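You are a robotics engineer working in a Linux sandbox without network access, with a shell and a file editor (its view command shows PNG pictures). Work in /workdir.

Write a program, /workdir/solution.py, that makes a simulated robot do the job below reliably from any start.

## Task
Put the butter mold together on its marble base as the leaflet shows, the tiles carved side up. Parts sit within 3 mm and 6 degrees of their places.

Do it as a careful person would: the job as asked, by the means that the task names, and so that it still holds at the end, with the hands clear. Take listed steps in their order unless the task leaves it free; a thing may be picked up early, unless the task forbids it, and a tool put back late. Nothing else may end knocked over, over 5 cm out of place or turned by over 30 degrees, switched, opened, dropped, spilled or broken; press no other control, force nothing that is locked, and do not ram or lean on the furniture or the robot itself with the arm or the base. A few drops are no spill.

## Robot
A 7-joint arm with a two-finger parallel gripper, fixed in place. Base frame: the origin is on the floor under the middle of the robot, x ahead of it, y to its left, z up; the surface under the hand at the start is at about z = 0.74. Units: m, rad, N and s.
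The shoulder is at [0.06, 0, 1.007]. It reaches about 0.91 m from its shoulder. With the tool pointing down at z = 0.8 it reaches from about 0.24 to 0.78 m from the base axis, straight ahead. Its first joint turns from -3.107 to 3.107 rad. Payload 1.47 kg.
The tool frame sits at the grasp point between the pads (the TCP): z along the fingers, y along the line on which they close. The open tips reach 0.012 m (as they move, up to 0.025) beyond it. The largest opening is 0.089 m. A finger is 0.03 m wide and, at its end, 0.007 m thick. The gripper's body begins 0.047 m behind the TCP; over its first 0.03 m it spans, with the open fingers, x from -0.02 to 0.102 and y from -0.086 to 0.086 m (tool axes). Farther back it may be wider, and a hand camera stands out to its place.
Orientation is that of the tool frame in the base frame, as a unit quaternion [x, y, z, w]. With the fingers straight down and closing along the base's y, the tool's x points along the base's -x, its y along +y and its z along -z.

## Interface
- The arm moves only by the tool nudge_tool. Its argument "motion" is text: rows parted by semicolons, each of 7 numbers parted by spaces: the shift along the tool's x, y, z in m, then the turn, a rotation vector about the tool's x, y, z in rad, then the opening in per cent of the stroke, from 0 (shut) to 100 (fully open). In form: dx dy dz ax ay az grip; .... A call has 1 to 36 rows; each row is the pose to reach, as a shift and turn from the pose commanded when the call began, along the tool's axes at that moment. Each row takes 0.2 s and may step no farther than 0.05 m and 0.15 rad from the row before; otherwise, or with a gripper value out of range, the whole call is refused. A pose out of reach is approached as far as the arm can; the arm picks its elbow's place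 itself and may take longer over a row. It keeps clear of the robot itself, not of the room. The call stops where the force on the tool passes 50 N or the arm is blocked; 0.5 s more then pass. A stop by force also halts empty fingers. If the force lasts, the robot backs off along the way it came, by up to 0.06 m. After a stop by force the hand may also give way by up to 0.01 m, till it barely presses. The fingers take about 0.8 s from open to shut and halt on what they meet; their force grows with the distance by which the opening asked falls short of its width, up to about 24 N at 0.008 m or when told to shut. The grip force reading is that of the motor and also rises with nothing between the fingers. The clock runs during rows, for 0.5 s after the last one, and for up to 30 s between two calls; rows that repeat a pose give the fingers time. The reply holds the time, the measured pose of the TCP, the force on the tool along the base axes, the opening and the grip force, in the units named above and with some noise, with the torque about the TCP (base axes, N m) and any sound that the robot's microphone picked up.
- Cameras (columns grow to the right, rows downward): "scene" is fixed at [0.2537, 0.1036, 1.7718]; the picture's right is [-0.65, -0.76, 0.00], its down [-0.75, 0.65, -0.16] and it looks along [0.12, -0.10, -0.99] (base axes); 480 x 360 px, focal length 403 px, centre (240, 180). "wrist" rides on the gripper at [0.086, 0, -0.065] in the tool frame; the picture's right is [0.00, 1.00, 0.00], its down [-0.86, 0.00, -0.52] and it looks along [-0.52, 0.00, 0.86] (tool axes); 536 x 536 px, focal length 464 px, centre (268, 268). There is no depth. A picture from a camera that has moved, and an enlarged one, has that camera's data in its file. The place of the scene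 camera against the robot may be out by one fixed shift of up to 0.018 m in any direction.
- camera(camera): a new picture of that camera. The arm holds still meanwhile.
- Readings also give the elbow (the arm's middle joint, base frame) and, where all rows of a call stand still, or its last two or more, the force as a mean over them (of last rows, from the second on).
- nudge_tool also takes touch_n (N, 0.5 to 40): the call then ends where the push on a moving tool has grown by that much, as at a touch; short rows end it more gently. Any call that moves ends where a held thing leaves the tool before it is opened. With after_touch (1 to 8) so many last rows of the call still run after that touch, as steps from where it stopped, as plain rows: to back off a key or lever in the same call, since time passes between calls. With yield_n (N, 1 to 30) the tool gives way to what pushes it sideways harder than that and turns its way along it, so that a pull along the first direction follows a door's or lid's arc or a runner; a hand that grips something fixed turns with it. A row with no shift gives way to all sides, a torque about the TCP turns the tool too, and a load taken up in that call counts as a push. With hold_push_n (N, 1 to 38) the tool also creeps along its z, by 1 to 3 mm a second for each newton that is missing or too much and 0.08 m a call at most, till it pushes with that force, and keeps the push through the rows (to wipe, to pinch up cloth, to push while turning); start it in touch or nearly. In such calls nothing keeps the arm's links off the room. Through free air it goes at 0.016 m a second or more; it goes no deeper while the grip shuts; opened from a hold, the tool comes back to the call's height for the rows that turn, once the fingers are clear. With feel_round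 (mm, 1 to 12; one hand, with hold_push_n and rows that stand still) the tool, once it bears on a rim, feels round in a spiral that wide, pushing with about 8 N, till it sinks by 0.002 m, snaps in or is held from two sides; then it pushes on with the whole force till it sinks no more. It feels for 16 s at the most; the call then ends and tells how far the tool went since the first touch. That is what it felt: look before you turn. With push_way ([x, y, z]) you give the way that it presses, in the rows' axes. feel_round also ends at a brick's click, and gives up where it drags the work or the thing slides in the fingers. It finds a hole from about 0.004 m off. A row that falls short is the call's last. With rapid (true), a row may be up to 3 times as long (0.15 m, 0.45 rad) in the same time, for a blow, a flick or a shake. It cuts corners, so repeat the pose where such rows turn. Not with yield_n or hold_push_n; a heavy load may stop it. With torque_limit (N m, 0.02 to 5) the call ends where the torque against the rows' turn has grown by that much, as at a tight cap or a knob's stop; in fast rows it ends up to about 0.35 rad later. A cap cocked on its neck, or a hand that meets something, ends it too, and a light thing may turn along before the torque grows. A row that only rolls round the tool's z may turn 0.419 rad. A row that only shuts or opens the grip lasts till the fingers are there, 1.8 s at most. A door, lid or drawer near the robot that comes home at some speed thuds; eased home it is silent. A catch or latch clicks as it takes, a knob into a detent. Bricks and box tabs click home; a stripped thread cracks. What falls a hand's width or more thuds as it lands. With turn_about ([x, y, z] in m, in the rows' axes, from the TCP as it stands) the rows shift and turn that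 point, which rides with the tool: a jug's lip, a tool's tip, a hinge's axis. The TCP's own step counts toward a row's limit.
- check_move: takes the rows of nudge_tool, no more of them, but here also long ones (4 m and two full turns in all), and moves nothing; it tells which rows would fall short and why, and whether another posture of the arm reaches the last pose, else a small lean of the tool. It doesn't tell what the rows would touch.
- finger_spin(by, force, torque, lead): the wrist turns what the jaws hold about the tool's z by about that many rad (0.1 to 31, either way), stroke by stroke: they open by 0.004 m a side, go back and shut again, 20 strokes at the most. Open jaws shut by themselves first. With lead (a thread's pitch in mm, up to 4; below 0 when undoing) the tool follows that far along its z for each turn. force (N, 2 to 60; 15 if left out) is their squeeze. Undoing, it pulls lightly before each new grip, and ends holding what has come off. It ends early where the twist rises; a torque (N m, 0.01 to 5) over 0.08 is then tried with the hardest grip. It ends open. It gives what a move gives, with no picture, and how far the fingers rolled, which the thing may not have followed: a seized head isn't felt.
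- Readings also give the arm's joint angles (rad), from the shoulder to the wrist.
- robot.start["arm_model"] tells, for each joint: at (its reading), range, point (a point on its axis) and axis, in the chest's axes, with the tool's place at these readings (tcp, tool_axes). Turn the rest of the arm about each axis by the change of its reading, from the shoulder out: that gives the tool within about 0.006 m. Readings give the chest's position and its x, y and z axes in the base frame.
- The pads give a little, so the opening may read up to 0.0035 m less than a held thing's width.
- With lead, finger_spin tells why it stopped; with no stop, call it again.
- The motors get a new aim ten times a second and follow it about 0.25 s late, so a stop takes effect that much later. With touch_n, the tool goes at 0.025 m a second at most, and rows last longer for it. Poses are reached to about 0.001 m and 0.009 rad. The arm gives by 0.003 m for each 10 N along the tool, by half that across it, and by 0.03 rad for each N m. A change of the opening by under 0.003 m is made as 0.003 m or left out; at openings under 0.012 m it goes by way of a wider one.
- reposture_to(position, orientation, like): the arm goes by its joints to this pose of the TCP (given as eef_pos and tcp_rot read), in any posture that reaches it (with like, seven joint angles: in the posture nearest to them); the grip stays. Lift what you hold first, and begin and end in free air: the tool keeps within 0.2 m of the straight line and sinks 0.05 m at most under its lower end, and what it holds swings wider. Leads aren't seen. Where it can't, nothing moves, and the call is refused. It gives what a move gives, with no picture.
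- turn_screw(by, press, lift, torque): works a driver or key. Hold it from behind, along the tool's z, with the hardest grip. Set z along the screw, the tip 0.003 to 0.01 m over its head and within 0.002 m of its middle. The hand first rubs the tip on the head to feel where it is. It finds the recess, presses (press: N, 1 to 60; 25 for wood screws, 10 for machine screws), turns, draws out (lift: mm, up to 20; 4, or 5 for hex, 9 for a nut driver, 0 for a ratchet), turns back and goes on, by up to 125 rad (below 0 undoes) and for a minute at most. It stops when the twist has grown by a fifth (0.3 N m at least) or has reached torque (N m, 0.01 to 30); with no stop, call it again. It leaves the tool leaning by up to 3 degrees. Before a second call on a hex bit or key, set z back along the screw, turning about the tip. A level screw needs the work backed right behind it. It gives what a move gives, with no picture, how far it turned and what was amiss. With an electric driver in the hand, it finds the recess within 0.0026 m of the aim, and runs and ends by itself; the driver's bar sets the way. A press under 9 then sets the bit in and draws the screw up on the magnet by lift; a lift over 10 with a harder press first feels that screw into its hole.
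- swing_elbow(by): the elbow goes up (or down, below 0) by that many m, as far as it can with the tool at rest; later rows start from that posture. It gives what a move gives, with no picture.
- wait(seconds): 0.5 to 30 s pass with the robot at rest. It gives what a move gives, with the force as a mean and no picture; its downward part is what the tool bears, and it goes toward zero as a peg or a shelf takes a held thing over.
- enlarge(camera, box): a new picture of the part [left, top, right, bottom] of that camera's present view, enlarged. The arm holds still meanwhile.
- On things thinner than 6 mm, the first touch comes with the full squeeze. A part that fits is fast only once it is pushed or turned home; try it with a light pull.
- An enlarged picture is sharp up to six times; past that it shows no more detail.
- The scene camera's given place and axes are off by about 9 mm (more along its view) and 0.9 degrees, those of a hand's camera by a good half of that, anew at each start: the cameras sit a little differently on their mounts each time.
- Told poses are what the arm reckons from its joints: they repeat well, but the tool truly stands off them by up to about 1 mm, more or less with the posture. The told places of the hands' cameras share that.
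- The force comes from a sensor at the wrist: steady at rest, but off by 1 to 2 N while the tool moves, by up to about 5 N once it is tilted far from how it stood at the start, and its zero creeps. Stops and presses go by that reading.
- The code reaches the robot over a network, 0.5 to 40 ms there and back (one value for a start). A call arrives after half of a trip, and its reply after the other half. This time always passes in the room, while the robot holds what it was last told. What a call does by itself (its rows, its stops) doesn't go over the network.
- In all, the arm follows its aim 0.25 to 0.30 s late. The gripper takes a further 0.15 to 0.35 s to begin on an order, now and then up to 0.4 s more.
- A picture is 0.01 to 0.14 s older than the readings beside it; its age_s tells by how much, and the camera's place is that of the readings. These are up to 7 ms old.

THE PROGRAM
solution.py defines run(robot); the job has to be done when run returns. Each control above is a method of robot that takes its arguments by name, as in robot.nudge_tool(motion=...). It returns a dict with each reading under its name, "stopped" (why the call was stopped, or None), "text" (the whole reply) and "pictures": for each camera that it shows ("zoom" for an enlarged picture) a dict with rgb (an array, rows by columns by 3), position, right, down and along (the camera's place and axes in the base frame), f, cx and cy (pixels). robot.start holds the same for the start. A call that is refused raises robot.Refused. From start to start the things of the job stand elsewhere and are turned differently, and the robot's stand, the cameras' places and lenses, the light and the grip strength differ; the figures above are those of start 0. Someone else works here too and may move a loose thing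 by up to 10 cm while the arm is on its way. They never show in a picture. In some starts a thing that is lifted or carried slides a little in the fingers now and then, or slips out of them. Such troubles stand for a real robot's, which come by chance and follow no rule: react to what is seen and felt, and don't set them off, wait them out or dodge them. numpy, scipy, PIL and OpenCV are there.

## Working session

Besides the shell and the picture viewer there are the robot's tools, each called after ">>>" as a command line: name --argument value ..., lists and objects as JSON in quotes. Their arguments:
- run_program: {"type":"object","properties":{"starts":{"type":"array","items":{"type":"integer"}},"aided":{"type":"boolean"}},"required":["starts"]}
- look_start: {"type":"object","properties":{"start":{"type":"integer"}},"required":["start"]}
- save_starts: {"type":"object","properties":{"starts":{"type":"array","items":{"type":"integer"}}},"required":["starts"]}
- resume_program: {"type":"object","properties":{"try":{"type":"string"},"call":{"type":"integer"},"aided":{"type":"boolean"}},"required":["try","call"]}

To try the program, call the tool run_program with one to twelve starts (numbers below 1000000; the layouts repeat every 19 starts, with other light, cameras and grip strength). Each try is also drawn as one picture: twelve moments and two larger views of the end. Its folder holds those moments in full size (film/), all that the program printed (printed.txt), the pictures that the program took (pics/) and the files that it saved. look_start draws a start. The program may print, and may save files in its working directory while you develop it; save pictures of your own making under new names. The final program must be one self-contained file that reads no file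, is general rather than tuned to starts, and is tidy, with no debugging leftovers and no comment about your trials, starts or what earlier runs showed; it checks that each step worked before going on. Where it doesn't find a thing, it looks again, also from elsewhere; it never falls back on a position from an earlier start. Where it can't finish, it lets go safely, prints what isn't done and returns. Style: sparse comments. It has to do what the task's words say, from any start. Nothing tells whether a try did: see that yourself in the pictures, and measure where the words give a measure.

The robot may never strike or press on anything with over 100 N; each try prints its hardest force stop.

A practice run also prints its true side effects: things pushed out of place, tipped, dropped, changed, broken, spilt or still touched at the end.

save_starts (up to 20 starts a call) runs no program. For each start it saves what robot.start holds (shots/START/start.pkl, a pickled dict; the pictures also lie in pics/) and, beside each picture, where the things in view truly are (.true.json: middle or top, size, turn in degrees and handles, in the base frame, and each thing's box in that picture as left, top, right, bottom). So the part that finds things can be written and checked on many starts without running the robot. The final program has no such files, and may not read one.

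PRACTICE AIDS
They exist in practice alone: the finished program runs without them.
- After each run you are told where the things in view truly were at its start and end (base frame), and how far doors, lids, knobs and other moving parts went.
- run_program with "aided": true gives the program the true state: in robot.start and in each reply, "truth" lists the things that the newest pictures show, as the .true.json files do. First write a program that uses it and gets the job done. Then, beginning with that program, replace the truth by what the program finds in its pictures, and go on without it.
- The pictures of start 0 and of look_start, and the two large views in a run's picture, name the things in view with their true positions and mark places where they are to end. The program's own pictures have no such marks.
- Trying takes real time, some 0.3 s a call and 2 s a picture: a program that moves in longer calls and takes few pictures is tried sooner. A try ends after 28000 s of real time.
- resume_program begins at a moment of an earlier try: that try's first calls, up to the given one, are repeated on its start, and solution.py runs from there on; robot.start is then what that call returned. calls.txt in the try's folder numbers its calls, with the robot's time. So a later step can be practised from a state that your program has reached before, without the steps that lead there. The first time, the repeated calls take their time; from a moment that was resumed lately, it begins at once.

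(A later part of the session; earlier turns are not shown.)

```bash
cd /workdir && sed -n 620,1180p solution.py
```

```text
    def __init__(self, views, z, middle, half, hiding=()):
        self.corner, n = np.asarray(middle)[:2] - half, int(2 * half / CELL)
        self.edges, self.count = np.zeros((n, n), np.complex64), np.zeros((n, n), np.float32)
        self.wood, self.light = np.ones((n, n), np.float32), np.zeros((n, n), np.float32)
        for view in views:
            K = np.array([[view.f, 0, view.middle[0]], [0, view.f, view.middle[1]], [0, 0, 1]])
            H = K @ inv(view.T)[:3] @ [[CELL, 0, self.corner[0]], [0, CELL, self.corner[1]], [0, 0, z], [0, 0, 1]]
            blur = max(0.35 * CELL * view.f / max(view.T[2, 3] - z, 0.08) - 0.4, 0.1)
            layers = (cv2.GaussianBlur(view.image, (0, 0), blur), view.wood, view.mask(hiding))
            image, wood, seen = (cv2.warpPerspective(m, H, (n, n), flags=cv2.INTER_LINEAR | cv2.WARP_INVERSE_MAP)
                                 for m in layers)
            ahead = H[2, 0] * np.arange(n) + H[2, 1] * np.arange(n)[:, None] + H[2, 2] > 0.03
            seen = (cv2.erode(seen, np.ones((5, 5), np.uint8)) > 0) & ahead
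            self.edges += edge_field(image) * seen
            self.light += image.mean(2) * seen
            self.wood = np.where(seen, np.minimum(self.wood, wood), self.wood)
            self.count += seen
        self.edges /= np.maximum(self.count, 1)
        self.light /= np.maximum(self.count, 1)
        self.wood *= self.count > 0

    def rectangles(self, size, where, wanted, wooden=True):
        """The best places (x, y, yaw) for a rectangle whose middle lies in the mask."""
        cells = np.argwhere(where)[:, ::-1]
        if not len(cells):
            return []
        hx, hy = np.array(size) / CELL / 2
        u, v = (np.linspace(-0.85, 0.85, int(np.clip(h / 1.5, 2, 10))) * h for h in (hx, hy))
        rings = [np.array([(a, b) for a in p for b in q]) for p, q in (
            (u, (-hy, hy)), ((-hx, hx), v), (u, (-0.4 * hy, 0.4 * hy)),
            (u, (-hy - 2.5, hy + 2.5)), ((-hx - 2.5, hx + 2.5), v))]
        share = min(hx, hy) / (hx + hy) * 0.6 + 0.2
        n, best, yaws = len(self.wood), np.full(len(cells), -9.0), np.zeros(len(cells))
        edges, wood = self.edges.ravel(), self.wood.ravel()
        for yaw in np.linspace(0, np.pi, int(np.clip(3 * max(hx, hy), 36, 120)), endpoint=False):
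            offsets = [np.round(ring @ rot(Z * yaw)[:2, :2].T).astype(int) @ (1, n) for ring in rings]
            spots = [np.clip((cells @ (1, n))[:, None] + offset, 0, n * n - 1) for offset in offsets]
            along, across = ((edges[s].mean(1) * np.exp(-2j * yaw)).real for s in spots[:2])
            score = share * across - (1 - share) * along if hx >= hy else (1 - share) * across - share * along
            if wooden:
                inside, beside, beyond = (wood[s].mean(1) for s in spots[2:])
                score += inside - 0.25 * (beside + beyond)
            yaws, best = np.where(score > best, yaw, yaws), np.maximum(score, best)
        found = []
        while len(found) < wanted and best.max() > (0.75 if wooden else 0.12):
            i = best.argmax()
            found.append((*(self.corner + cells[i] * CELL), yaws[i]))
            best[np.linalg.norm(cells - cells[i], axis=1) < max(0.6 * max(hx, hy), 6)] = -9
        return found

    def border(self, angles, inside, where):
        """The nearest long straight edge around the given points: its length, outward normal and offset."""
        cells = np.argwhere((np.abs(self.edges) > 0.08) & where)
        points, edges, lines = cells[:, ::-1] * CELL + self.corner, self.edges[tuple(cells.T)], []
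        for angle in angles:
            normal = np.array([np.cos(angle), np.sin(angle), 0])
            start = (inside @ normal).max()
            weight = np.minimum(np.abs(edges), 0.25) * 2 * CELL * (np.cos(np.angle(edges) - 2 * angle) > 0.85)
            counts = np.histogram(points @ normal[:2] - start, 300, (0, 300 * CELL), weights=weight)[0]
            lines.append((np.convolve(counts, (0.5, 1, 0.5), "same"), normal, start + (np.arange(300) + 0.5) * CELL))
        lengths, normal, offsets = max(lines, key=lambda line: line[0].max())
        i = np.argmax(lengths >= 0.6 * lengths.max())
        i += lengths[i:i + 3].argmax()
        return lengths[i], normal, offsets[i]


def seen_in(body, views, most=5):
    """The pictures that show most of a body."""
    corners = apply(body.T, box_corners(np.array([[body.shape.lo, body.shape.hi]]))[0])
    worth = np.array([v.shows(corners).mean() ** 2 / np.linalg.norm(v.T[:3, 3] - body.centre) ** 0.5
                      * (v.shows(corners).mean() > 0.3) for v in views])
    return [views[i] for i in np.argsort(-worth)[:most] if worth[i] > 0]


def woodiness(body, views, blockers=()):
    """How much of the body's picture is wood, and how much of its near surroundings."""
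    inner, outer = [np.zeros(0)], [np.zeros(0)]
    for view in views:
        points, uv, normal = view.outline([body], blockers)
        eye, bare = apply(inv(body.T), view.T[:3, 3]), view.mask(blockers)
        step = (np.linalg.norm(points - view.T[:3, 3], axis=1, keepdims=True) / view.f
                * (normal @ view.T[:3, :2].T))
        for sign in (-1, 1):
            covered = body.shape.hides(eye, eye + 2 * (apply(inv(body.T), points + 3 * sign * step) - eye))
            inner.append(sample(view.wood, uv + 3 * sign * normal)[covered])
            outer.append(sample(view.wood * bare, uv + 3 * sign * normal)[~covered])
    return [w.mean() if len(w) else 0.5 for w in map(np.concatenate, (inner, outer))]


def settle(body, views, blockers=(), slack=0.004, loose=False):
    """Fits a body to the pictures, at its height and tilt unless loose; returns it and how well it fits."""
    arm = max(body.shape.hi[0], 0.03)
    tilt, height = (0.15, 0.006) if loose else (0.006, 0.001)
    reach = [slack, slack, 0, 0, 0, min(slack / arm, 0.25)] if slack else None
    fit = Fit([body], views, pose(body.centre), [0.01, 0.01, height, tilt, tilt, 0.15], blockers, reach,
              (6.0, 4.0) * loose + SPREADS)
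    body = moved([body], fit.D)[0]
    inner, outer = woodiness(body, views, blockers)
    return body, (fit.support - 1.5 * max(0.85 - inner, 0) - 0.2 * outer) * min(fit.count / 60, 1)


def roughness(tile, view, sign, blockers):
    """How strongly the middle of a tile's upper or lower face is patterned; None where it cannot be seen."""
    u = np.linspace(-0.014, 0.014, 36)
    points = apply(tile.T, [(x, y, 0.008 + sign * 0.008) for x in u for y in u])
    seen = view.shows(points, blockers)
    if seen.mean() < 0.4 or sign * unit(view.T[:3, 3] - tile.centre) @ tile.T[:3, 2] < 0.25:
        return None
    patch = np.log(sample(view.image, view.project(points))[:, 0] + 15).reshape(len(u), -1)
    detail = cv2.GaussianBlur(patch, (0, 0), 0.6) - cv2.GaussianBlur(patch, (0, 0), 2.5)
    return np.percentile(np.abs(detail).ravel()[seen], 92)


def carved_side_out(tile, views, blockers):
    """The tile's pose with its z pointing out of the carved face."""
    for view, sign in product(views, (1, -1)):
        pattern = roughness(tile, view, sign, blockers)
        if pattern is not None:
            return tile.T if (pattern > 0.055) == (sign > 0) else tile.T @ spun("tile", X)
    return tile.T


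def find_base(views, table):
    best, top = (0.0, None), table + SLAB_TOP * MM
    for view in views:
        axis = view.T[:3, 2]
        chart = Chart([view], top, view.T[:3, 3] + axis * (top - view.T[2, 3]) / axis[2], 0.36)
        around = cv2.morphologyEx(cv2.medianBlur(chart.light, 5), cv2.MORPH_CLOSE, np.ones((35, 35), np.uint8))
        sunken = (chart.light < 0.92 * around) & (chart.light > 0.3 * around) & (chart.wood < 0.5)
        where = cv2.erode(sunken.astype(np.uint8), np.ones((11, 11), np.uint8))
        for x, y, yaw in chart.rectangles((0.136, 0.042), where, 3, wooden=False):
            base = Body("base", upright(x, y, table, yaw))
            fit = Fit([base], [view], shifted(base.T, Z * SLAB_TOP * MM), [0.02, 0.02, 0.01, 0.015, 0.015, 0.1],
                      reach=[0.008, 0.008, 0, 0, 0, 0.06])
            T = fit.D @ base.T
            if fit.support * min(fit.count / 450, 1) > best[0]:
                best = fit.support * min(fit.count / 450, 1), Body("base", upright(T[0, 3], T[1, 3], table, heading(T)))
    return best[1] if best[0] > 0.55 else None


def find_holder(views, table, middle, half, known, least=0.4):
    chart = Chart(views, table + 0.016, middle, half, known)
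    where = cv2.erode((cv2.blur(chart.wood, (25, 25)) > 0.55).astype(np.uint8), np.ones((3, 3), np.uint8))
    options = []
    for (x, y, yaw), turn in product(chart.rectangles((0.24, 0.08), where & (chart.count >= 2), 4), (0, np.pi)):
        holder = Body("holder", upright(x, y, table, yaw + turn))
        chosen = seen_in(holder, views)
        holder.T = search([holder], chosen, holder.T, [0.09, 0.008, 0, 0, 0, 0.06], known) @ holder.T
        options.append(settle(holder, seen_in(holder, views), known))
    holder, quality = max(options, key=lambda r: r[1], default=(None, 0))
    return holder if quality > least else None


def in_slot(board, holder):
    return bool(np.all(np.abs(apply(inv(holder.T), board.centre) - (0.04, 0, 0.029)) < (0.065, 0.04, 0.004)))


def overlap(a, b):
    """Whether two bodies would reach into one another."""
    return any(q.shape.encloses(apply(inv(q.T) @ p.T, p.shape.inner_points(2.4 * MM))).any()
               for p, q in ((a, b), (b, a)))


def footing(body, others, table):
    """1 if the body could rest as it is on the table and the others, 0.5 if it merely touches them, else 0."""
    points = np.r_[apply(body.T, body.shape.points), body.corners.reshape(-1, 3)]
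    gaps = points[:, 2] - table
    for other in others:
        local = apply(inv(other.T), points)[:, None]
        outside = np.maximum(np.maximum(other.shape.boxes[:, 0] - local, local - other.shape.boxes[:, 1]), 0)
        gaps = np.minimum(gaps, np.linalg.norm(outside, axis=2).min(1))
    feet = (points[gaps < 0.003, :2] / MM).astype(np.float32)
    if not len(feet) or gaps.min() < -0.004:
        return 0
    return 1 if cv2.pointPolygonTest(cv2.convexHull(feet), tuple(body.centre[:2] / MM), True) > -5 else 0.5


def find(kind, number, views, level, middle, half, known):
    """Candidates for parts of a kind that stand upright on a level, each with how well it fits."""
    shape = SHAPES[kind]
    top = shape.bulk[shape.bulk[:, 1, 2] > shape.hi[2] - MM]
    size = (top[:, 1].max(0) - top[:, 0].min(0))[:2]
    hiding = [b for b in known if b.kind not in ("holder", "base")]
    chart = Chart(views, level + shape.hi[2] - 0.5 * MM, middle, half, hiding)
    core, span = max(int(0.5 * size.min() / CELL), 1), int(size.min() / CELL) + 5
    where = cv2.erode((chart.wood > 0.5).astype(np.uint8), np.ones((core, core), np.uint8))
    where &= cv2.dilate((np.abs(chart.edges) > 0.35).astype(np.uint8), np.ones((span, span), np.uint8))
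    found = []
    for x, y, yaw in chart.rectangles(size, where & (chart.count >= min(2, len(views))), number + 4):
        options = [Body(kind, upright(x, y, level, yaw + turn)) for turn in ((0, np.pi) if kind == "side" else (0,))]
        chosen = seen_in(options[0], views)
        if chosen:
            found.append(max((settle(b, chosen, known) for b in options), key=lambda r: r[1]))
    return found


@lru_cache(None)
def attitudes(kind):
    """Rotations, some 7 mm apart at the part's ends, that cover all the ways in which it can look."""
    count, seen = int(np.ceil(np.pi / 2 * SHAPES[kind].hi[0] / 0.007)), {}
    count = max(count, 6)
    for yaw, pitch, roll in product(range(4 * count), range(-count, count + 1), range(24)):
        R = rot(Z * yaw * np.pi / 2 / count) @ rot(Y * pitch * np.pi / 2 / count) @ rot(X * roll * np.pi / 12)
        if abs(R[2, 0]) * SHAPES[kind].hi[0] < 0.036:
            seen.setdefault(min(tuple(np.round(R @ S[:3, :3] * 40 + 0.123).ravel()) for S in SYMMETRIES[kind]), R)
    return list(seen.values())


class Hull:
    """The space over the table that shows as wood in every picture and that the known bodies do not fill."""

    VOXEL, PAD = 4 * MM, 30

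    def __init__(self, views, floor, middle, half, known):
        self.views, self.known = views, known
        self.corner = np.r_[middle[:2] - half, floor.level - 0.5 * self.VOXEL]
        size = (int(2 * half / self.VOXEL),) * 2 + (33,)
        self.filled = np.zeros(np.add(size, 2 * self.PAD), bool)
        columns = np.indices(size[:2] + (1,)).reshape(3, -1).T
        columns = columns[floor.at(floor.off, self.points(columns)) < 0.04]
        woods = [cv2.dilate((cv2.blur(view.wood, (3, 3)) > 0.4).astype(np.uint8), disc(4)) for view in views]
        # For each pixel: 0 is no wood, 1 is out of sight, 2 is wood.
        states = [np.pad(np.where(v.mask([]), 2 * wood, 1), 1, constant_values=1) for v, wood in zip(views, woods)]
        for layer in range(size[2]):
            cells, votes = columns + (0, 0, layer), 0
            for view, state in zip(views, states):
                uv = np.clip(view.project(self.points(cells)) + 1.5, 0, view.size + 1).astype(int)
                state = state[uv[:, 1], uv[:, 0]]
                cells, votes = cells[state > 0], (votes + state // 2)[state > 0]
            cells = cells[votes >= 2]
            for body in known:
                cells = cells[~body.shape.encloses(apply(inv(body.T), self.points(cells)))]
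            self.filled[tuple(cells.T + self.PAD)] = True
        self.corner -= self.PAD * self.VOXEL
        self.edges = {view: self.strange_edges(view) for view in views}

    def points(self, cells):
        return cells * self.VOXEL + self.corner

    def strange_edges(self, view):
        """The picture's edges without those of the known bodies."""
        explained = np.zeros(view.image.shape[:2], np.uint8)
        for uv, normal in zip(*view.outline(self.known)[1:]):
            ends = np.round(uv + np.outer((-2.5, 2.5), (-normal[1], normal[0]))).astype(int)
            cv2.line(explained, *map(tuple, ends.tolist()), 1, 4)
        return direction_bins(edge_field(view.image) * (1 - explained) * view.mask([]), 3)

    def placements(self, kind):
        """For each lump and attitude, the origins with which the part fits in and has most edges nearby."""
        shape, labels, strides = SHAPES[kind], label(self.filled)[0], np.array(self.filled.strides)
        probes, rim = (np.random.default_rng(0).permutation(points)[:24]
                       for points in (shape.inner_points(3 * MM), shape.points))
        edginess = np.zeros(self.filled.shape, np.float32)
        for lump in np.flatnonzero(np.bincount(labels[self.filled]) > 80):
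            cells = np.argwhere(labels == lump)
            views = seen_in(Body(kind, pose(self.points(cells).mean(0))), self.views, most=4)
            strength = sum(sample(self.edges[v].max(0), v.project(self.points(cells))) / 255 for v in views)
            edginess[tuple(cells.T)] = strength / max(len(views), 2)
< truncated lines 260-269 >
...nspose(np.unravel_index(index[np.argsort(-score)[:60]], self.filled.shape))
                    yield score.max(), R, self.points(best) - R @ probes[0], views

    def find(self, kind):
        """Parts of a kind in any pose, each with how well it fits."""
        ranked = []
        for _, R, origins, views in sorted(self.placements(kind), key=lambda p: -p[0])[:1500]:
            body, score = Body(kind, pose(origins[0], R)), np.zeros(len(origins))
            for view in views:
                points, _, normal = view.outline([body])
                pick = slice(None, None, len(points) // 40 + 1)
                if len(points) >= 10:
                    uv = view.project(origins[:, None] + points[pick] - origins[0])
                    uv = np.clip(uv + 0.5, 0, view.size - 1).astype(int)
                    score += self.edges[view][direction_of(normal[pick]), uv[..., 1], uv[..., 0]].mean(1)
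            ranked.append((score.max() / max(len(views), 2), Body(kind, pose(origins[score.argmax()], R))))
        ranked.sort(key=lambda r: -r[0])
        return [settle(body, seen_in(body, self.views), self.known, 0, True) for _, body in ranked[:40]]


class Floor:
    """The bare table around the base. Its near edge is open, a table's end may be at a wall, and whatever else
    is not bare may be something that stands up, like the leaflet."""

    def __init__(self, views, table, base, bodies):
        chart = Chart(views, table, base.centre, 0.7, bodies)
        self.corner, self.level = chart.corner, table
        edges = np.hypot(*(cv2.GaussianBlur(m.copy(), (0, 0), 1.2) for m in (chart.edges.real, chart.edges.imag)))
        covered = np.zeros(edges.shape, np.uint8)
        for corners in (c for body in bodies for c in body.corners):
            cv2.fillConvexPoly(covered, cv2.convexHull(self.cells(corners)), 1)
        rough = (edges > 0.17) | (chart.wood > 0.5) | ((chart.count == 0) & (cv2.dilate(covered, disc(12)) == 0))
        plain = (~rough | (cv2.dilate(covered, disc(6)) > 0)).astype(np.uint8)
        labels = cv2.connectedComponents(cv2.morphologyEx(plain, cv2.MORPH_OPEN, disc(6)))[1]
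        bare = np.isin(labels, labels[covered > 0]) & (labels > 0)

        inside = np.array([b.centre for b in bodies])
        places = np.indices(bare.shape)[::-1].transpose(1, 2, 0) * CELL + self.corner
        _, front, edge = chart.border(bearing(base.centre) + np.radians(np.arange(120, 240, 0.5)), inside, True)
        ends = [chart.border(np.arctan2(front[1], front[0]) + np.radians(turn + np.linspace(-1, 1, 5)),
                             inside, places @ front[:2] < edge) for turn in (90, -90)]
        self.walls = [(normal, offset) for length, normal, offset in ends if length > 0.25]
        self.front = front, edge
        self.off = np.max([places @ normal[:2] - offset for normal, offset in self.walls + [self.front]], 0)
        taken = (~bare & (self.off < -0.012)).astype(np.uint8)
        _, labels, stats, _ = cv2.connectedComponentsWithStats(taken)
        taken &= (stats[labels, cv2.CC_STAT_AREA] > 100) & np.isin(labels, labels[cv2.dilate(covered, disc(22)) == 0])
        self.free = (taken == 0) & (self.off < -0.005)
        outside, inside = (cv2.distanceTransform(m, cv2.DIST_L2, 5) for m in (taken, 1 - taken))
        self.depth = (outside - inside) * CELL

    def cells(self, points):
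        return np.round((points[..., :2] - self.corner) / CELL).astype(np.int32)

    def at(self, chart, points):
        cells = np.clip(self.cells(points), 0, len(chart) - 1)
        return chart[cells[..., 1], cells[..., 0]]

# ---------------------------------------------------------------- arm

STROKE = 0.0889
GIVE = 0.0003
SHOULDER = np.array([0.06, 0.0])


def hand(p, yaw, lean=0.0):
    """Tool pose with the fingers down, x along yaw, the tips swung towards x by lean."""
    c, s = np.cos(yaw), np.sin(yaw)
    return pose(p, np.array([[c, s, 0], [s, -c, 0], [0, 0, -1.0]]) @ rot(Y * lean))


def hand_yaw(T):
    return np.arctan2(T[..., 1, 0] + T[..., 0, 1], T[..., 0, 0] - T[..., 1, 1])


def hand_lean(T):
    return np.arctan2(T[..., 2, 0], -T[..., 2, 2])


def bearing(p):
    return np.arctan2(p[..., 1] - SHOULDER[1], p[..., 0] - SHOULDER[0])


def radius_of(p):
    return np.linalg.norm(p[..., :2] - SHOULDER, axis=-1)


def wrist_of(T):
    return T[..., :3, 3] - 0.27 * T[..., :3, 2]


def polar(angle, radius, z):
    return np.array([SHOULDER[0] + radius * np.cos(angle), SHOULDER[1] + radius * np.sin(angle), z])


class Arm:
    """Keeps track of the commanded pose and turns poses in the base frame into rows."""

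    def __init__(self, robot):
        self.robot, self.reading, self.opening = robot, robot.start, STROKE
        self.aim = self.measured()
        model = robot.start["arm_model"]
        chest = np.array(robot.start["chest position"])
        self.q0, self.limits = np.array(model["at"]), np.array(model["range"])
        self.pivots, self.axes = np.array(model["point"]) + chest, unit(np.array(model["axis"]))
        self.tool0 = pose(model["tcp"] + chest, nearest_rotation(np.array(model["tool_axes"]).T))

    def measured(self):
        return pose(self.reading["eef_pos"], Rotation.from_quat(self.reading["tcp_rot"]).as_matrix())

    @property
    def width(self):
        return self.reading["grip_width"]

    @property
    def force(self):
        return np.array(self.reading["force"])

    def forward(self, q):
        T, axes, pivots = np.eye(4), [], []
        for axis, pivot, angle in zip(self.axes, self.pivots, q - self.q0):
            axes.append(T[:3, :3] @ axis)
            pivots.append(apply(T, pivot))
            R = rot(axis * angle)
            T = T @ pose(pivot - R @ pivot, R)
        T = T @ self.tool0
        return T, np.vstack([np.cross(axes, T[:3, 3] - pivots).T, np.array(axes).T]), np.array(pivots)

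    def joints(self, T):
        """Elbow-up joint angles for a tool pose, or None where it is out of reach."""
        angle = bearing(T[:3, 3] - 0.15 * T[:3, 2])
        q = np.array([angle, 0.3, 0.0, 1.9, 0.0, 0.9, wrap(angle - hand_yaw(T))])
        free = [0, 1, 3, 4, 5, 6]
        for _ in range(30):
            now, J, _ = self.forward(q)
            error = np.r_[T[:3, 3] - now[:3, 3], rotvec(T[:3, :3] @ now[:3, :3].T)]
            if np.abs(error).max() < 3e-4:
                q[6] = wrap(q[6])
                return q if np.all((q > self.limits[:, 0]) & (q < self.limits[:, 1])) else None
            J = J[:, free]
            step = J.T @ np.linalg.solve(J @ J.T + 2e-5 * np.eye(6), error)
            q[free] += step * min(1, 0.4 / np.abs(step).max())
        return None

    def strain(self, T):
        """By how much a pose turns the wrist towards flipping over or folding against the forearm."""
        q = self.joints(T)
        return np.inf if q is None else max(0.25 - q[5], q[5] - 1.9, abs(q[4]) - 1.7, 0)

    def send(self, path, **options):
        """Run through the poses; returns why the arm stopped early, or None."""
        percent = np.clip(100 * self.opening / STROKE, 0, 100)
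        for i in range(0, len(path), 36):
            part = path[i:i + 36]
            rows = (" ".join("%.6f" % v for v in untwist(inv(self.aim) @ T)) + " %.1f" % percent for T in part)
            self.reading = self.robot.nudge_tool(motion="; ".join(rows), **options)
            self.aim = part[-1]
            if self.reading["stopped"]:
                self.aim = self.measured()
                return self.reading["stopped"]
        return None

    def between(self, A, B, step):
        d = untwist(inv(A) @ B)
        count = int(max(np.linalg.norm(d[:3]) / step, np.linalg.norm(d[3:]) / 0.142)) + 1
        return [A @ twist(d * k / count) for k in range(1, count + 1)]

    def reposture(self, q):
        self.reading = self.robot.reposture_to(position=self.aim[:3, 3].tolist(), like=q.tolist(),
                                               orientation=Rotation.from_matrix(self.aim[:3, :3]).as_quat().tolist())
        self.resume()

    def resume(self):
        """In free air: takes the measured pose for the commanded one where the two have drifted apart."""
        drift = untwist(inv(self.aim) @ self.measured())
        if np.linalg.norm(drift[:3]) > 0.0015 or np.linalg.norm(drift[3:]) > 0.012:
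            self.aim = self.measured()

    def unload(self, free):
        """Comes up by as much as the arm has given under its push."""
        self.aim = shifted(self.measured(), -Z * GIVE * max(self.force[2] - free, 0))
        self.send([shifted(self.aim, Z * np.round(GIVE * max(self.force[2] - free, 0) / MM) * MM)] * 2)

    def aim_for(self, want, now, point=np.zeros(3)):
        """The pose to command, in steps that the motors can make, to bring a point of the tool from now to want."""
        turn = rotvec(want[:3, :3] @ now[:3, :3].T)
        R = rot(np.where(np.abs(turn) > 0.0062, turn, 0))
        step = apply(want, point) - R @ now[:3, :3] @ point - now[:3, 3]
        step = np.where(np.abs(step) > 0.58 * MM, np.round(step / MM) * MM, 0)
        return pose(self.aim[:3, 3] + step, R @ self.aim[:3, :3])

    def sweep(self, A, B, dip, straighten):
        """Poses along an arc about the shoulder, drawn in by dip midway; the wrist turns as its joint allows."""
        a0, a1 = bearing(A[:3, 3]), bearing(B[:3, 3])
        y0, y1 = hand_yaw(A), hand_yaw(B)
        q = self.joints(B)
        roll = wrap(a1 - y1) if q is None else q[6]
        turn = a1 - a0 - roll + self.reading["joint angles"][6]
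        turn += wrap(y1 - y0 - turn)
        t0, t1 = (rotvec(hand(0, y)[:3, :3].T @ T[:3, :3]) for y, T in ((y0, A), (y1, B)))
        r0, r1 = radius_of(A[:3, 3]), radius_of(B[:3, 3])
        length = np.linalg.norm([(a1 - a0) * max(r0, r1), abs(r1 - r0) + np.pi * dip, B[2, 3] - A[2, 3]])
        bend = np.linalg.norm(t0) + np.linalg.norm(t1) if straighten else np.linalg.norm(t1 - t0)
        count = int(max(length / 0.04, (abs(turn) + bend) * (1.5 if dip else 1) / 0.14)) + 1
        path = []
        for u in np.arange(1, count + 1) / count:
            r, v = r0 + (r1 - r0) * u, u * u * (3 - 2 * u) if dip else u
            r = max(r - dip * np.sin(np.pi * u), min(r, 0.32))
            p = polar(a0 + (a1 - a0) * u, r, A[2, 3] + (B[2, 3] - A[2, 3]) * u)
            tilt = t0 * max(1 - 3 * u, 0) + t1 * max(3 * u - 2, 0) if straighten else t0 + (t1 - t0) * v
            path.append(hand(p, y0 + turn * v) @ pose(R=rot(tilt)))
        return path

    def grip(self, opening):
        self.opening = opening
        self.send([self.aim])



# ---------------------------------------------------------------- planning grasps

PICK_SPARES, RELEASE_SPARE = (0.016, 0.009), 0.008
FAIR, EXTRA_LEG = 2.6, 1.5
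# A side looks the same upside down, but is kept the way up that it came.
FREE_TURNS = {**SYMMETRIES, "side": [np.eye(4)]}


def pinches(kind):
    """The boxes of a part that the pads can take between them, each with the axis on which they close."""
    shape = SHAPES[kind]
    if kind == "clamp":
        return [(shape.boxes[0], 0), (shape.boxes[0], 1), (np.array([[-20, -6, 18], [20, 6, 30]]) * MM, 2)]
    if kind == "presser":
        return [(shape.boxes[3], 1), (shape.boxes[1], 1), (np.array([[-67, -8, 0], [67, 8, 58]]) * MM, 2)]
    return [(np.array([shape.lo, shape.hi]), axis) for axis in range(3) if shape.hi[axis] - shape.lo[axis] < 0.07]


def transformed(poses, points):
    return points @ poses[:, :3, :3].transpose(0, 2, 1) + poses[:, None, :3, 3]


@lru_cache(None)
def hand_points(width, spare, boxes=None):
    """Points on the front and the flanks of the space that the hand takes up as it opens by spare."""
    shut, wide = hand_shape(width).boxes[:boxes], hand_shape(width + spare).boxes[:boxes]
    points = []
    for i, (lo, hi) in enumerate(zip(np.minimum(shut[:, 0], wide[:, 0]), np.maximum(shut[:, 1], wide[:, 1]))):
        grid = lattice(lo, hi, 0.005 if i < 4 else 0.009 if i < 6 else 0.014 if i < 10 else 0.04)
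        points.append(grid[(grid[:, 2] == hi[2]) | ((grid[:, 0] == lo[0]) | (grid[:, 0] == hi[0])) & (boxes is None)])
    return np.concatenate(points).astype(np.float32)


@lru_cache(None)
def grips(kind):
    """For each width: tool poses in the part's frame, their costs, and which of them are much alike."""
    shape, sets = SHAPES[kind], []
    for (lo, hi), axis in pinches(kind):
        middle, half, width = (lo + hi) / 2, (hi - lo) / 2, hi[axis] - lo[axis]
        tip, plane = tip_reach(width), [k for k in range(3) if k != axis]
        steps = [[i for i in range(-64, 65) if abs(i) < h + 16 and (abs(i) > h - 14 or i % 8 == 0)]
                 for h in half[plane] / MM]
        offsets = np.array(list(product(*steps))) * MM
        pad = np.array(list(product(np.linspace(-14, 14, 15), np.linspace(-7.5, 7.5, 8)))) * MM
        near = list(product((-0.015, 0, 0.015), (-width / 2 - 0.005, width / 2 + 0.005), tip - np.arange(3) * 0.012))
        near += [(x, 0, z) for x, z in ((-0.012, tip - 0.054), (0.012, tip - 0.054), (-0.028, -0.043), (0.028, -0.043),
                                        (0.07, -0.056), (0.092, -0.056), (0.116, -0.056), (-0.056, -0.08))]
        most = np.prod(np.minimum(np.sort(2 * half[plane]), (0.016, 0.03))) / 0.016 / 0.03
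        found = []
        for n, (sign, angle) in enumerate(product((-1, 1), np.arange(24) * np.pi / 12)):
            y, z = np.eye(3)[axis] * sign, np.array([np.cos(angle), np.sin(angle)]) @ np.eye(3)[plane]
            R = np.c_[np.cross(y, z), y, z]
            depth = (half[plane] - np.abs(offsets[:, None] + pad @ R[plane][:, ::2].T)).min(2)
            cover = np.clip(depth / 0.002 + 0.5, 0, 1).mean(1)
            at, cover = offsets[cover > 0.04], cover[cover > 0.04]
            poses = np.repeat(pose(middle - (tip - 0.0085) * z, R)[None], len(at), 0)
            poses[:, plane, 3] += at
            points = transformed(poses, np.array(near))[:, :, None]
            keep = ~((points > shape.boxes[:, 0] - MM) & (points < shape.boxes[:, 1] + MM)).all(3).any((1, 2))
            lever = np.abs(at @ np.eye(3)[plane, 0]) / (0.05 if half[0] > 0.03 or kind == "presser" else 0.025)
            share = np.minimum(cover / most, 1)
            cost = 2 * (1 - share) ** 2 + 12 * np.maximum(0.35 - share, 0) + lever ** 2 + 0.3 * (1 - most) + 2 * width
            cost += 3 * np.maximum(-at @ z[plane] - half[plane] @ np.abs(z[plane]) + 0.012, 0)
            group = n * 10000 + np.round(at / 0.009) @ (100, 1)
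            found.append([m[keep] for m in (poses.astype(np.float32), cost, group)])
        sets.append((round(width, 4), *map(np.concatenate, zip(*found))))
    return sets


@lru_cache(None)
def turns_needed(kind):
    """For each way of lying: the first way that looks the same, and how many quarter turns bring it upright."""
    alike = {up: min(list(UP).index(up_side(R @ S[:3, :3])) for S in FREE_TURNS[kind]) for up, R in UP.items()}
    count = {up: 0 for up in UP if alike[up] == 0}
```

```bash
cd /workdir && sed -n 1180,1640p solution.py
```

```text
    count = {up: 0 for up in UP if alike[up] == 0}
    for level, up, to in product(range(3), UP, UP):
        if count.get(to) == level and any(abs(np.cross(UP[up][2], UP[to][2])[axis]) > 0.9 for _, axis in pinches(kind)):
            count.setdefault(up, level + 1)
    return {up: (list(UP)[alike[up]], count[up]) for up in UP}


class Relief:
    """The heights of what stands around a place, widened by some mm."""

    def __init__(self, bodies, table, middle, widen=2):
        self.corner, self.height = middle[:2] - 0.3, np.full((600, 600), table - MM, np.float32)
        for corners in sorted((c for b in bodies for c in b.slices()), key=lambda c: c[:, 2].max()):
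            hull = cv2.convexHull(np.round((corners[:, :2] - self.corner) / MM * 8).astype(np.int32))
            cv2.fillConvexPoly(self.height, hull, float(corners[:, 2].max()), shift=3)
        self.height = cv2.dilate(self.height, disc(widen))

    def clearance(self, points):
        cells = np.clip((points[..., :2] - self.corner) / MM + 0.5, 0, 599).astype(np.int32)
        return points[..., 2] - self.height[cells[..., 1], cells[..., 0]]


class Plan:
    """Take the part at grip (the tool in its frame) and bring it to goal: a seat, or a spot on the table."""

    def __init__(self, cost=np.inf, grip=None, width=0.0, spare=0.0, goal=None, turn=None, seating=False):
        self.cost, self.grip, self.width, self.spare = cost, grip, width, spare
        self.goal, self.turn, self.seating = goal, turn, seating

    def __lt__(self, other):
        return self.cost < other.cost


class Planner:
    def __init__(self, arm, floor):
        self.arm, self.floor, self.table, self.failed = arm, floor, floor.level, []

    def overhang(self, points):
        """How far the points reach into a wall, or over other things by more than their height allows."""
        excess = self.floor.at(self.floor.depth, points) - np.minimum(0.42 * (points[..., 2] - self.table), 0.04)
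        for normal, offset in self.floor.walls:
            excess = np.maximum(excess, points @ normal - offset)
        return np.maximum(excess.max(-1), 0)

    def stand(self, tools, points, relief, leaning):
        """What it costs to have these points of the hand at the poses; infinite where they would touch something."""
        cost, lean = np.full(len(tools), np.inf), hand_lean(tools)
        ok = (np.abs(tools[:, 2, 1]) < 0.55) & (lean > -0.6) & (lean < 1.35) & (radius_of(wrist_of(tools)) < 0.76)
        ok &= (tools[:, 2, :3] @ points[::7].T).min(1) + tools[:, 2, 3] > self.table - MM
        if ok.any():
            points = transformed(tools[ok], points)
            room = relief.clearance(points).min(1)
            tilt = leaning * (lean[ok] / 0.45) ** 2 + 0.1 * (lean[ok] < -0.1) + 4 * tools[ok, 2, 1] ** 2
            tight = 0.2 * np.clip(1 - room / 0.004, 0, 1) + np.sqrt(self.overhang(points[:, ::2]) / 0.003)
            cost[ok] = np.where(room < 1.1 * MM, np.inf, tilt + tight)
        return cost

    def posture(self, tool):
        """What it costs the arm to reach a pose and to rise from it."""
        q, above = self.arm.joints(tool), self.arm.joints(shifted(tool, 0.04 * Z))
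        if q is None or above is None or abs(q[6]) > 2.75 or min(q[3], above[3]) < 0.42:
            return np.inf
        wrist = self.arm.forward(q)[2][5] + 0.055 * np.array([X, -X, Y, -Y, -Z])
        if wrist[:, 2].min() < self.table + 0.07 or q[5] < 0.2 or above[5] > 1.85 or abs(q[4]) > 1.75:
            return np.inf
        elbow = 4 * max(0.8 - q[3], 0) ** 2 + 4 * max(q[3] - 2.9, 0)
        return elbow + 3 * max(abs(q[6]) - 2.2, 0) ** 2 + self.overhang(wrist) / 0.01

    def picks(self, kind, start, others):
        """The grasps with which the fingertips are free where the part lies, with their costs so far."""
        here, itself = (Relief(bodies, self.table, start[:3, 3]) for bodies in (others, [Body(kind, start)]))
        sets = []
        for (width, poses, cost, group), (i, spare) in product(grips(kind), enumerate(PICK_SPARES)):
            tools = start.astype(np.float32) @ poses
            tips = self.stand(tools, hand_points(width, spare, 2), here, 0.12)
            ends = [(x, y * (width + spare + 0.007), tip_reach(width + spare))
                    for x in np.linspace(-0.015, 0.015, 7) for y in (-0.5, 0.5)]
            cost = cost + 3 * (itself.clearance(transformed(tools, np.array(ends))).min(1) < 0)
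            order = np.argsort(cost + tips)[:np.isfinite(tips).sum()]
            order = order[np.argsort(group[order], kind="stable")]
            _, leaders, member = np.unique(group[order], return_index=True, return_inverse=True)
            whole = self.stand(tools[order[leaders]], hand_points(width, spare), here, 0.12)
            total = (cost + tips)[order] + (whole - tips[order[leaders]])[member] + 0.3 * i
            for T in self.failed:
                gap = np.abs(tools[order] - T)
                total += (gap[:, :3, 3].max(1) < 0.012) & (gap[:, :3, :3].max((1, 2)) < 0.15)
            order, total = order[np.isfinite(total)], total[np.isfinite(total)]
            sets.append((width, spare, poses[order], total, group[order]))
        return sets

    def carry(self, kind, start, picks, goal, others, seating):
        """The best single grasp that takes a part from start to goal, or to a pose that looks the same."""
        there, leaning, options = Relief(others, self.table, goal[:3, 3]), 1.4 if seating else 0.1, []
        for (width, spare, poses, cost, group), turn in product(picks, FREE_TURNS[kind]):
            tools = (goal @ inv(turn)).astype(np.float32) @ poses
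            total = cost + self.stand(tools, hand_points(width, RELEASE_SPARE, 2), there, leaning)
            order = np.argsort(total)[:np.isfinite(total).sum()]
            order = order[np.unique(group[order], return_index=True)[1]]
            total = cost[order] + self.stand(tools[order], hand_points(width, RELEASE_SPARE), there, leaning)
            options += [Plan(c, pose(T[:3, 3], nearest_rotation(T[:3, :3])), width, spare, goal, turn, seating)
                        for c, T in zip(total, poses[order].astype(float)) if np.isfinite(c)]
        best, known = Plan(), {}
        for plan in sorted(options):
            for tool in (start @ plan.grip, goal @ inv(plan.turn) @ plan.grip):
                key = tuple(np.round(tool[:3] * (30, 30, 30, 25)).ravel())
                if plan.cost < best.cost:
                    known[key] = known[key] if key in known else self.posture(tool)
                    plan.cost += known[key]
            best = min(best, plan)
        return best

    def spots(self, kind, up, near, others):
        """Free places on the table for a part that lies one way, the roomiest for each heading."""
        rest = lying(kind, up)
        lo, hi = (f(apply(rest, box_corners(SHAPES[kind].boxes)), axis=(0, 1)) for f in (np.min, np.max))
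        outline = np.pad(lattice(lo[:2], hi[:2], 0.012), ((0, 0), (0, 1)))
        taken = (~self.floor.free).astype(np.uint8)
        for corners in (c for b in others for c in b.corners):
            cv2.fillConvexPoly(taken, cv2.convexHull(self.floor.cells(corners)), 1)
        room = cv2.distanceTransform(1 - taken, cv2.DIST_L2, 5) * CELL
        places = np.argwhere(room[::5, ::5] > 0.025)[:, ::-1] * 5 * CELL + self.floor.corner
        places = np.c_[places, np.full(len(places), self.table)]
        for yaw in np.arange(12) * np.pi / 6 if len(places) else ():
            free = self.floor.at(room, places[:, None] + outline @ rot(Z * yaw).T).min(1)
            merit = (np.minimum(free, 0.07) - 0.25 * np.maximum(np.abs(radius_of(places) - 0.52) - 0.06, 0)
                     - 0.03 * np.linalg.norm(places - near, axis=1) - (free < 0.02))
            if merit.max() > -0.5:
                yield upright(*places[merit.argmax()], yaw) @ rest

    def way(self, kind, start, goal, others, legs, shifted_already=False):
        """The first move of a good way to the seat, over the table if need be, at the cost of the whole way."""
        picks, ways = self.picks(kind, start, others), turns_needed(kind)
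        best, (now, needed) = self.carry(kind, start, picks, goal, others, True), ways[up_side(start)]
        for turns in range(max(needed - 1, 0), needed + 1 - shifted_already):
            if best.cost < FAIR + 5 * (needed + turns) or legs <= max(turns, 1):
                break
            ups = [now] if turns == needed else {up for up, count in ways.values() if count == turns}
            firsts = [self.carry(kind, start, picks, spot, others, False)
                      for up in ups for spot in self.spots(kind, up, goal[:3, 3], others)]
            for plan in sorted(firsts)[:8]:
                if plan.cost + EXTRA_LEG < best.cost:
                    rest = self.way(kind, plan.goal, goal, others, legs - 1, turns == needed).cost
                    plan.cost += EXTRA_LEG + rest
                    best = min(best, plan)
                    if rest < 1.5 + 5 * turns:
                        break
        return best


# ---------------------------------------------------------------- keeping track of the bench

TABLE = 0.74
SLOT_FLOOR = 0.005
EDGE_ROOM = 0.13
NAMES = {"tile": "carved tile", "side": "grooved side", "end": "end board", "divider": "thin divider",
         "clamp": "pinned clamp", "presser": "triple presser"}


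class Stuck(Exception):
    """The job cannot go on."""


class Slipped(Exception):
    """The part has left the fingers."""


class Bench:
    """What stands where, and the moves and pictures that tell it."""

    def __init__(self, robot):
        self.robot, self.arm, self.lens = robot, Arm(robot), Lens()
        self.table, self.base, self.holder, self.parts, self.planner = TABLE, None, None, [], None
        self.held, self.hold, self.grasp, self.held_width = None, None, None, 0.0
        self.headroom = 0.058
        eye, axis = (np.array(robot.start["pictures"]["scene"][key]) for key in ("position", "along"))
        sight = eye + np.outer(np.arange(0.3, 2.5, 0.01), axis)
        self.middle = bearing(sight[np.hypot(sight[:, 2] - TABLE - 0.06, 0.4 * (radius_of(sight) - 0.52)).argmin()])

    def bodies(self, *but):
        return [b for b in [self.base, self.holder] + self.parts if b and b is not self.held and b not in but]

    def mold(self):
        return [self.base] + [p for p in self.parts if p.seat is not None]

    def seat_pose(self, kind, index):
        return self.base.T @ seat_on_base(kind, index)

    def open_seats(self, kind):
        return [i for i in range(len(STEPS[kind][0])) if not any(p.kind == kind and p.seat == i for p in self.parts)]

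    def missing(self, kind):
        return len(STEPS[kind][0]) - sum(p.kind == kind for p in self.parts)

    # ---- moving

    def move(self, path, **options):
        stop = self.arm.send(path, **options)
        if self.held and self.arm.width < max(self.held_width - 0.005, 0.0015):
            raise Slipped
        return stop

    def line(self, T, step, **options):
        return self.move(self.arm.between(self.arm.aim, T, step), **options)

    def envelope(self, T):
        """Corner points of the hand and of what it holds."""
        points = box_corners(hand_shape(max(self.arm.opening, self.arm.width)).boxes).reshape(-1, 3)
        if self.held:
            points = np.r_[points, Body(self.held.kind, self.hold).corners.reshape(-1, 3)]
        return apply(T, points)

    def lifted(self, T):
        """The pose raised clear of all that stands on the table, and drawn in if it is out of reach."""
        top = max([b.corners[..., 2].max() for b in self.bodies()] + [self.table + self.headroom])
        T = shifted(T, Z * max(top + 0.022 - self.envelope(T)[:, 2].min(), 0))
        for _ in range(12):
            q = self.arm.joints(T)
            if q is not None and q[3] > 0.35 or radius_of(T[:3, 3]) < 0.5:
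                break
            T = shifted(T, -0.01 * rot(Z * bearing(T[:3, 3]))[:, 0])
        return T

    def rise(self, height=0.0):
        """The way straight up, by that much at least, until the hand and its load are clear."""
        start = self.arm.aim
        clear = self.lifted(shifted(start, Z * height))
        if clear[2, 3] - start[2, 3] < MM:
            return []
        above = shifted(start, Z * min(clear[2, 3] - start[2, 3], 0.04))
        return self.arm.between(start, above, 0.015) + self.arm.between(above, clear, 0.025)

    def brink(self, T):
        """By how much the held part, with the tool at this pose, is too near the table's open edge."""
        normal, offset = self.planner.floor.front
        return max(Body(self.held.kind, T @ self.hold).centre @ normal - offset + EDGE_ROOM, 0)

    def leave_edge(self):
        """Brings the held part in from the table's edge, over whatever is in its way, so that it cannot fall off."""
        start, inward, shape = self.arm.aim, -self.planner.floor.front[0], self.held.shape
        load = apply(self.hold, np.r_[shape.inner_points(0), box_corners(shape.boxes).reshape(-1, 3)])
        points = apply(start, np.r_[hand_points(round(self.held_width, 3), 0), load])
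        relief, path, height = Relief(self.bodies(), self.table, start[:3, 3], 12), [start], 0.0
        for way in np.arange(0, self.brink(start), 0.01):
            height = max([height] + [0.014 - relief.clearance(points + s * inward).min() for s in (way, way + 0.01)])
            T = shifted(start, height * Z + way * inward)
            if not self.can_stand(T):
                break
            path += self.arm.between(path[-1], T, 0.015)
        self.move(path[1:])

    def off_walls(self, T, margin):
        for normal, offset in self.planner.floor.walls if self.planner else ():
            T = shifted(T, -normal * max((self.envelope(T) @ normal).max() - offset + margin, 0))
        return T

    def in_the_open(self, roll):
        """A pose high over the middle of the workplace, far from the walls."""
        return hand(polar(self.middle, 0.4, self.table + 0.33), self.middle - roll)

    def raise_elbow(self):
        """Brings the arm back into its usual posture; a large change swings the hand wide and is made in the open."""
        now, back = np.array(self.arm.reading["joint angles"]), self.arm.aim
        usual = self.arm.joints(back)
        if usual is None:
            return
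        if np.abs(now - usual).max() > 1.3:
            roomy = self.in_the_open(np.clip(usual[6], -2.5, 2.5))
        elif abs(now[2]) > 0.5 and usual[3] < 2.5:
            roomy = self.off_walls(shifted(back, 0.04 * Z), 0.08)
        else:
            return
        if self.arm.strain(roomy) == 0:
            self.line(roomy, 0.03)
            with suppress(self.robot.Refused):
                self.arm.reposture(self.arm.joints(roomy))
            self.move(self.arm.between(self.arm.aim, back, 0.03) + [back])

    def travel(self, T):
        """Rises, swings over and ends at or above the pose; returns what stopped the hand, if anything."""
        path = self.rise() or [self.arm.aim]
        A, B = path[-1], self.lifted(T)
        low, options = min(self.envelope(P)[:, 2].min() for P in (A, B)), []
        for dip, straighten in product((0, 0.05, 0.1, 0.18), (False, True)):
            swing = [self.off_walls(shifted(P, Z * max(low - self.envelope(P)[:, 2].min(), 0)), 0.012)
                     for P in self.arm.sweep(A, B, dip, straighten)]
            overhang = max(self.planner.overhang(self.envelope(P)) for P in swing) if self.planner else 0
            strain = min(max(map(self.arm.strain, swing[::2])), 0.5)
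            brink = max(map(self.brink, swing)) - max(map(self.brink, (A, B))) if self.held and dip else 0
            options.append((overhang + 0.04 * strain + 0.03 * dip + 0.05 * brink + 0.001 * straighten, overhang, swing))
            if options[-1][0] < 0.004:
                break
        _, overhang, swing = min(options, key=first)
        for P in swing:
            path += self.arm.between(path[-1], P, 0.046)
        stop = self.move(path + path[-1:], **({"touch_n": 12} if overhang > 0.01 else {}))
        if not stop:
            self.raise_elbow()
            if np.linalg.norm((B - path[-1])[:3, 3]) > MM:
                stop = self.line(B, 0.005, touch_n=5)
        self.arm.resume()
        return stop

    # ---- looking

    def look(self):
        view = View(self.robot.camera(camera="wrist")["pictures"]["wrist"], self.lens, self.arm.width)
        self.lens.learn_mount(inv(self.arm.measured()) @ view.told)
        return view

    def facing(self, target, yaw, lean, distance):
        """The tool pose from which the camera looks at a point, past what the hand holds."""
        camera = hand((0, 0, 0), yaw, lean) @ self.lens.mount
        ray = unit(camera[:3, 2] + 0.36 * bool(self.held) * camera[:3, 0])
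        return hand(target - distance * ray - camera[:3, 3], yaw, lean)

    def can_stand(self, T):
        return self.arm.strain(T) == 0 and not (self.planner and self.planner.overhang(self.envelope(T)) > 0)

    def tour(self, poses):
        views = []
        if not self.held:
            if self.rise():
                self.travel(self.arm.aim)
            self.arm.opening = STROKE
        for T in filter(self.can_stand, poses):
            self.travel(T)
            views.append(self.look())
            if self.held:
                views[-1].hide(Body(self.held.kind, self.hold))
        return views

    def overview(self, shift=0.0, fan=1.0):
        """Pictures of the whole workplace: the far part, then the near part."""
        middle = self.middle + shift
        way = fan if bearing(self.arm.aim[:3, 3]) < middle else -fan
        rows = [(middle + way * a, 0.34, 0.36, 0.85) for a in (-0.8, -0.4, 0, 0.4, 0.8)]
        rows += [(middle + way * a, 0.3, 0.32, 0.4) for a in (0.78, 0.26, -0.26, -0.78)]
        return self.tour(hand(polar(angle, radius, self.table + z), angle, lean) for angle, radius, z, lean in rows)

    def around(self, target, distance, count=4, skew=0.0):
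        """Pictures of a place from sides as far apart as the arm and the room allow."""
        turns = skew + np.array([0, 0.4, -0.4, 0.8, -0.8, 1.3, -1.3, 1.8, -1.8, 2.3, -2.3])
        stands = [(turn, self.facing(target, bearing(target) + turn, lean, distance))
                  for turn, lean in product(turns, (0.1, -0.15, 0.45, 0.8))]
        stands = [(turn, T) for turn, T in stands if radius_of(wrist_of(T)) > 0.2 and self.can_stand(T)]
        rays, chosen = np.array([T[:3, :3] @ self.lens.mount[:3, 2] for _, T in stands]), [0] * bool(stands)
        while len(chosen) < min(count, len(stands)):
            chosen.append((rays @ rays[chosen].T).max(1).argmin())
        way = 1 if wrap(hand_yaw(self.arm.aim) - bearing(target)) < 0 else -1
        return self.tour(stands[i][1] for i in sorted(chosen, key=lambda i: way * stands[i][0]))

    def circle_base(self):
        """Pictures of the base from all round, steep and near in turn with slanting and far."""
        top, poses = self.base.T[:3, 3] + Z * SLAB_TOP * MM, []
        way = 1 if bearing(self.arm.aim[:3, 3]) < bearing(top) else -1
        for i, turn in enumerate((2.1, 1.4, 0.6, 0, -0.6, -1.4, -2.1)):
            lean, distance, ahead = (0.2, 0.3, 0) if i % 2 == 0 else (0.85, 0.46, 0.12) if turn else (0.75, 0.46, 0.08)
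            yaw = bearing(top) + way * turn
            poses.append(self.facing(top + ahead * rot(Z * yaw)[:, 0], yaw, lean, distance))
        return self.tour(poses)

    def survey(self):
        """Finds the base, calibrates the camera on it, and finds the parts."""
        self.line(self.in_the_open(bearing(self.arm.aim[:3, 3]) - hand_yaw(self.arm.aim)), 0.04)
        self.travel(self.in_the_open(0))
        for fan in (1, 0.75, 0.5):
            self.base, views = None, self.overview(fan=fan)
            self.lens.balance(views[:5])
            self.base = find_base(views[:5], self.table) or find_base(views[5:], self.table)
            if self.base:
                guess, self.middle = self.middle, bearing(self.base.centre)
                if abs(guess - self.middle) > 0.2:
                    views = self.overview()
                views += self.circle_base()
                if calibrate(self.lens, self.base, views):
                    self.table = self.base.T[2, 3]
                    if self.fit_mold(views[-1]):
                        break
        else:
            raise Stuck("the marble base was not found")
        for _ in range(2):
            self.parts, self.holder = [], None
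            self.take_stock(views)
            self.steady(views)
        self.planner = Planner(self.arm, Floor(views, self.table, self.base, self.bodies()))

    def take_stock(self, views):
        """Finds the holder, the boards in it and the parts that stand on the table."""
        for kind in ("side", "presser", "end", "divider", "tile", "clamp"):
            if kind == "end":
                self.holder = find_holder(views, self.table, self.base.centre, 0.6, self.bodies())
            if kind not in BOARDS:
                self.adopt(find(kind, self.missing(kind), views, self.table, self.base.centre, 0.6, self.bodies()))
            elif self.holder:
                self.adopt(find(kind, 4, views, self.table + SLOT_FLOOR, self.holder.centre, 0.14, self.bodies()))

    def steady(self, views):
        """Corrects each picture's pose, which errs a little with the arm's posture, by the known things in it."""
        for view in views:
            fit = Fit(self.bodies(), [view], view.T, [0.001] * 3 + [0.003] * 3)
            if fit.support > 0.5 and fit.count > 150:
                view.told = inv(fit.D) @ view.told

    def adopt(self, found, least=0.45):
        for body, quality in sorted(found, key=lambda r: -r[1]):
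            if quality > least and self.missing(body.kind) and not any(overlap(body, b) for b in self.bodies()):
                self.parts.append(body)
                self.claim_seat(body)

    def claim_seat(self, part):
        """Counts a part as seated if it has dropped right into a seat."""
        for seat, turn in product(self.open_seats(part.kind), SYMMETRIES[part.kind]):
            ideal = Body(part.kind, self.seat_pose(part.kind, seat))
            if np.abs(Body(part.kind, part.T @ turn).corners - ideal.corners).max() < 1.6 * MM:
                part.T, part.seat = ideal.T, seat
                return

    def squared(self, body, quality, views):
        """The body laid flat on the table, the holder or the slab, if it fits about as well that way."""
        for level in (0, SLOT_FLOOR, 0.016, SLAB_TOP * MM):
            flat = Body(body.kind, at_rest(body, self.table + level))
            if np.abs(flat.corners - body.corners).max() < 0.004:
                flat, fit = settle(flat, views, self.bodies(body), 0)
                if fit > quality - 0.08:
                    return flat, max(fit, quality) + 0.02
        return body, quality

    def pick_out(self, kind, views, middle, half, last, guesses):
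        """Looks in the pictures for loose parts of a kind, whichever way they lie and on whatever."""
        found, along = [], last.T[:3, 0] if last else np.zeros(3)
        guessed = [settle(b, seen_in(b, views), self.bodies(), 0.006, loose)
                   for b, loose in product(guesses, (False, True)) if seen_in(b, views)]
        for body, quality in guessed + Hull(views, self.planner.floor, middle, half, self.bodies()).find(kind):
            if quality > 0.4:
                near = seen_in(body, views)
                if kind in BOARDS and up_side(body.T) in ("+x", "-x"):
                    # A board is almost square; one that stands is taken to stand on its proper edge.
                    body.T = body.T @ spun(kind, Y, np.pi / 2)
                if kind == "side":
                    body.T = max((body.T @ S for S in SYMMETRIES[kind]), key=lambda T: 1.2 * T[2, 2] + T[:3, 0] @ along)
                body, quality = self.squared(body, quality, near)
                if kind == "tile":
                    body.T = carved_side_out(body, near, self.bodies())
                body.sure = True
                found.append((body, quality - 0.6 * (1 - footing(body, self.bodies(), self.table))))
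        return found

    def hunt(self, kind, last=None, guesses=()):
        """Looks for missing parts: near where one last was, then everywhere, then both again from other sides."""
        found = []
        for stage, least in enumerate((0.72, 0.68, 0.55, 0.45)):
            local = stage % 2 == 0
            if not self.missing(kind) or local and last is None:
                continue
            if local:
                middle = np.r_[last.centre[:2], self.table + 0.02]
                views = self.around(middle, 0.33 - 0.03 * stage, 4 + stage // 2, 0.1 * stage)
            else:
                middle = self.base.centre
                views = self.overview(0.2 * (stage - 2)) + self.around(middle, 0.42, 3)
            self.steady(views)
```

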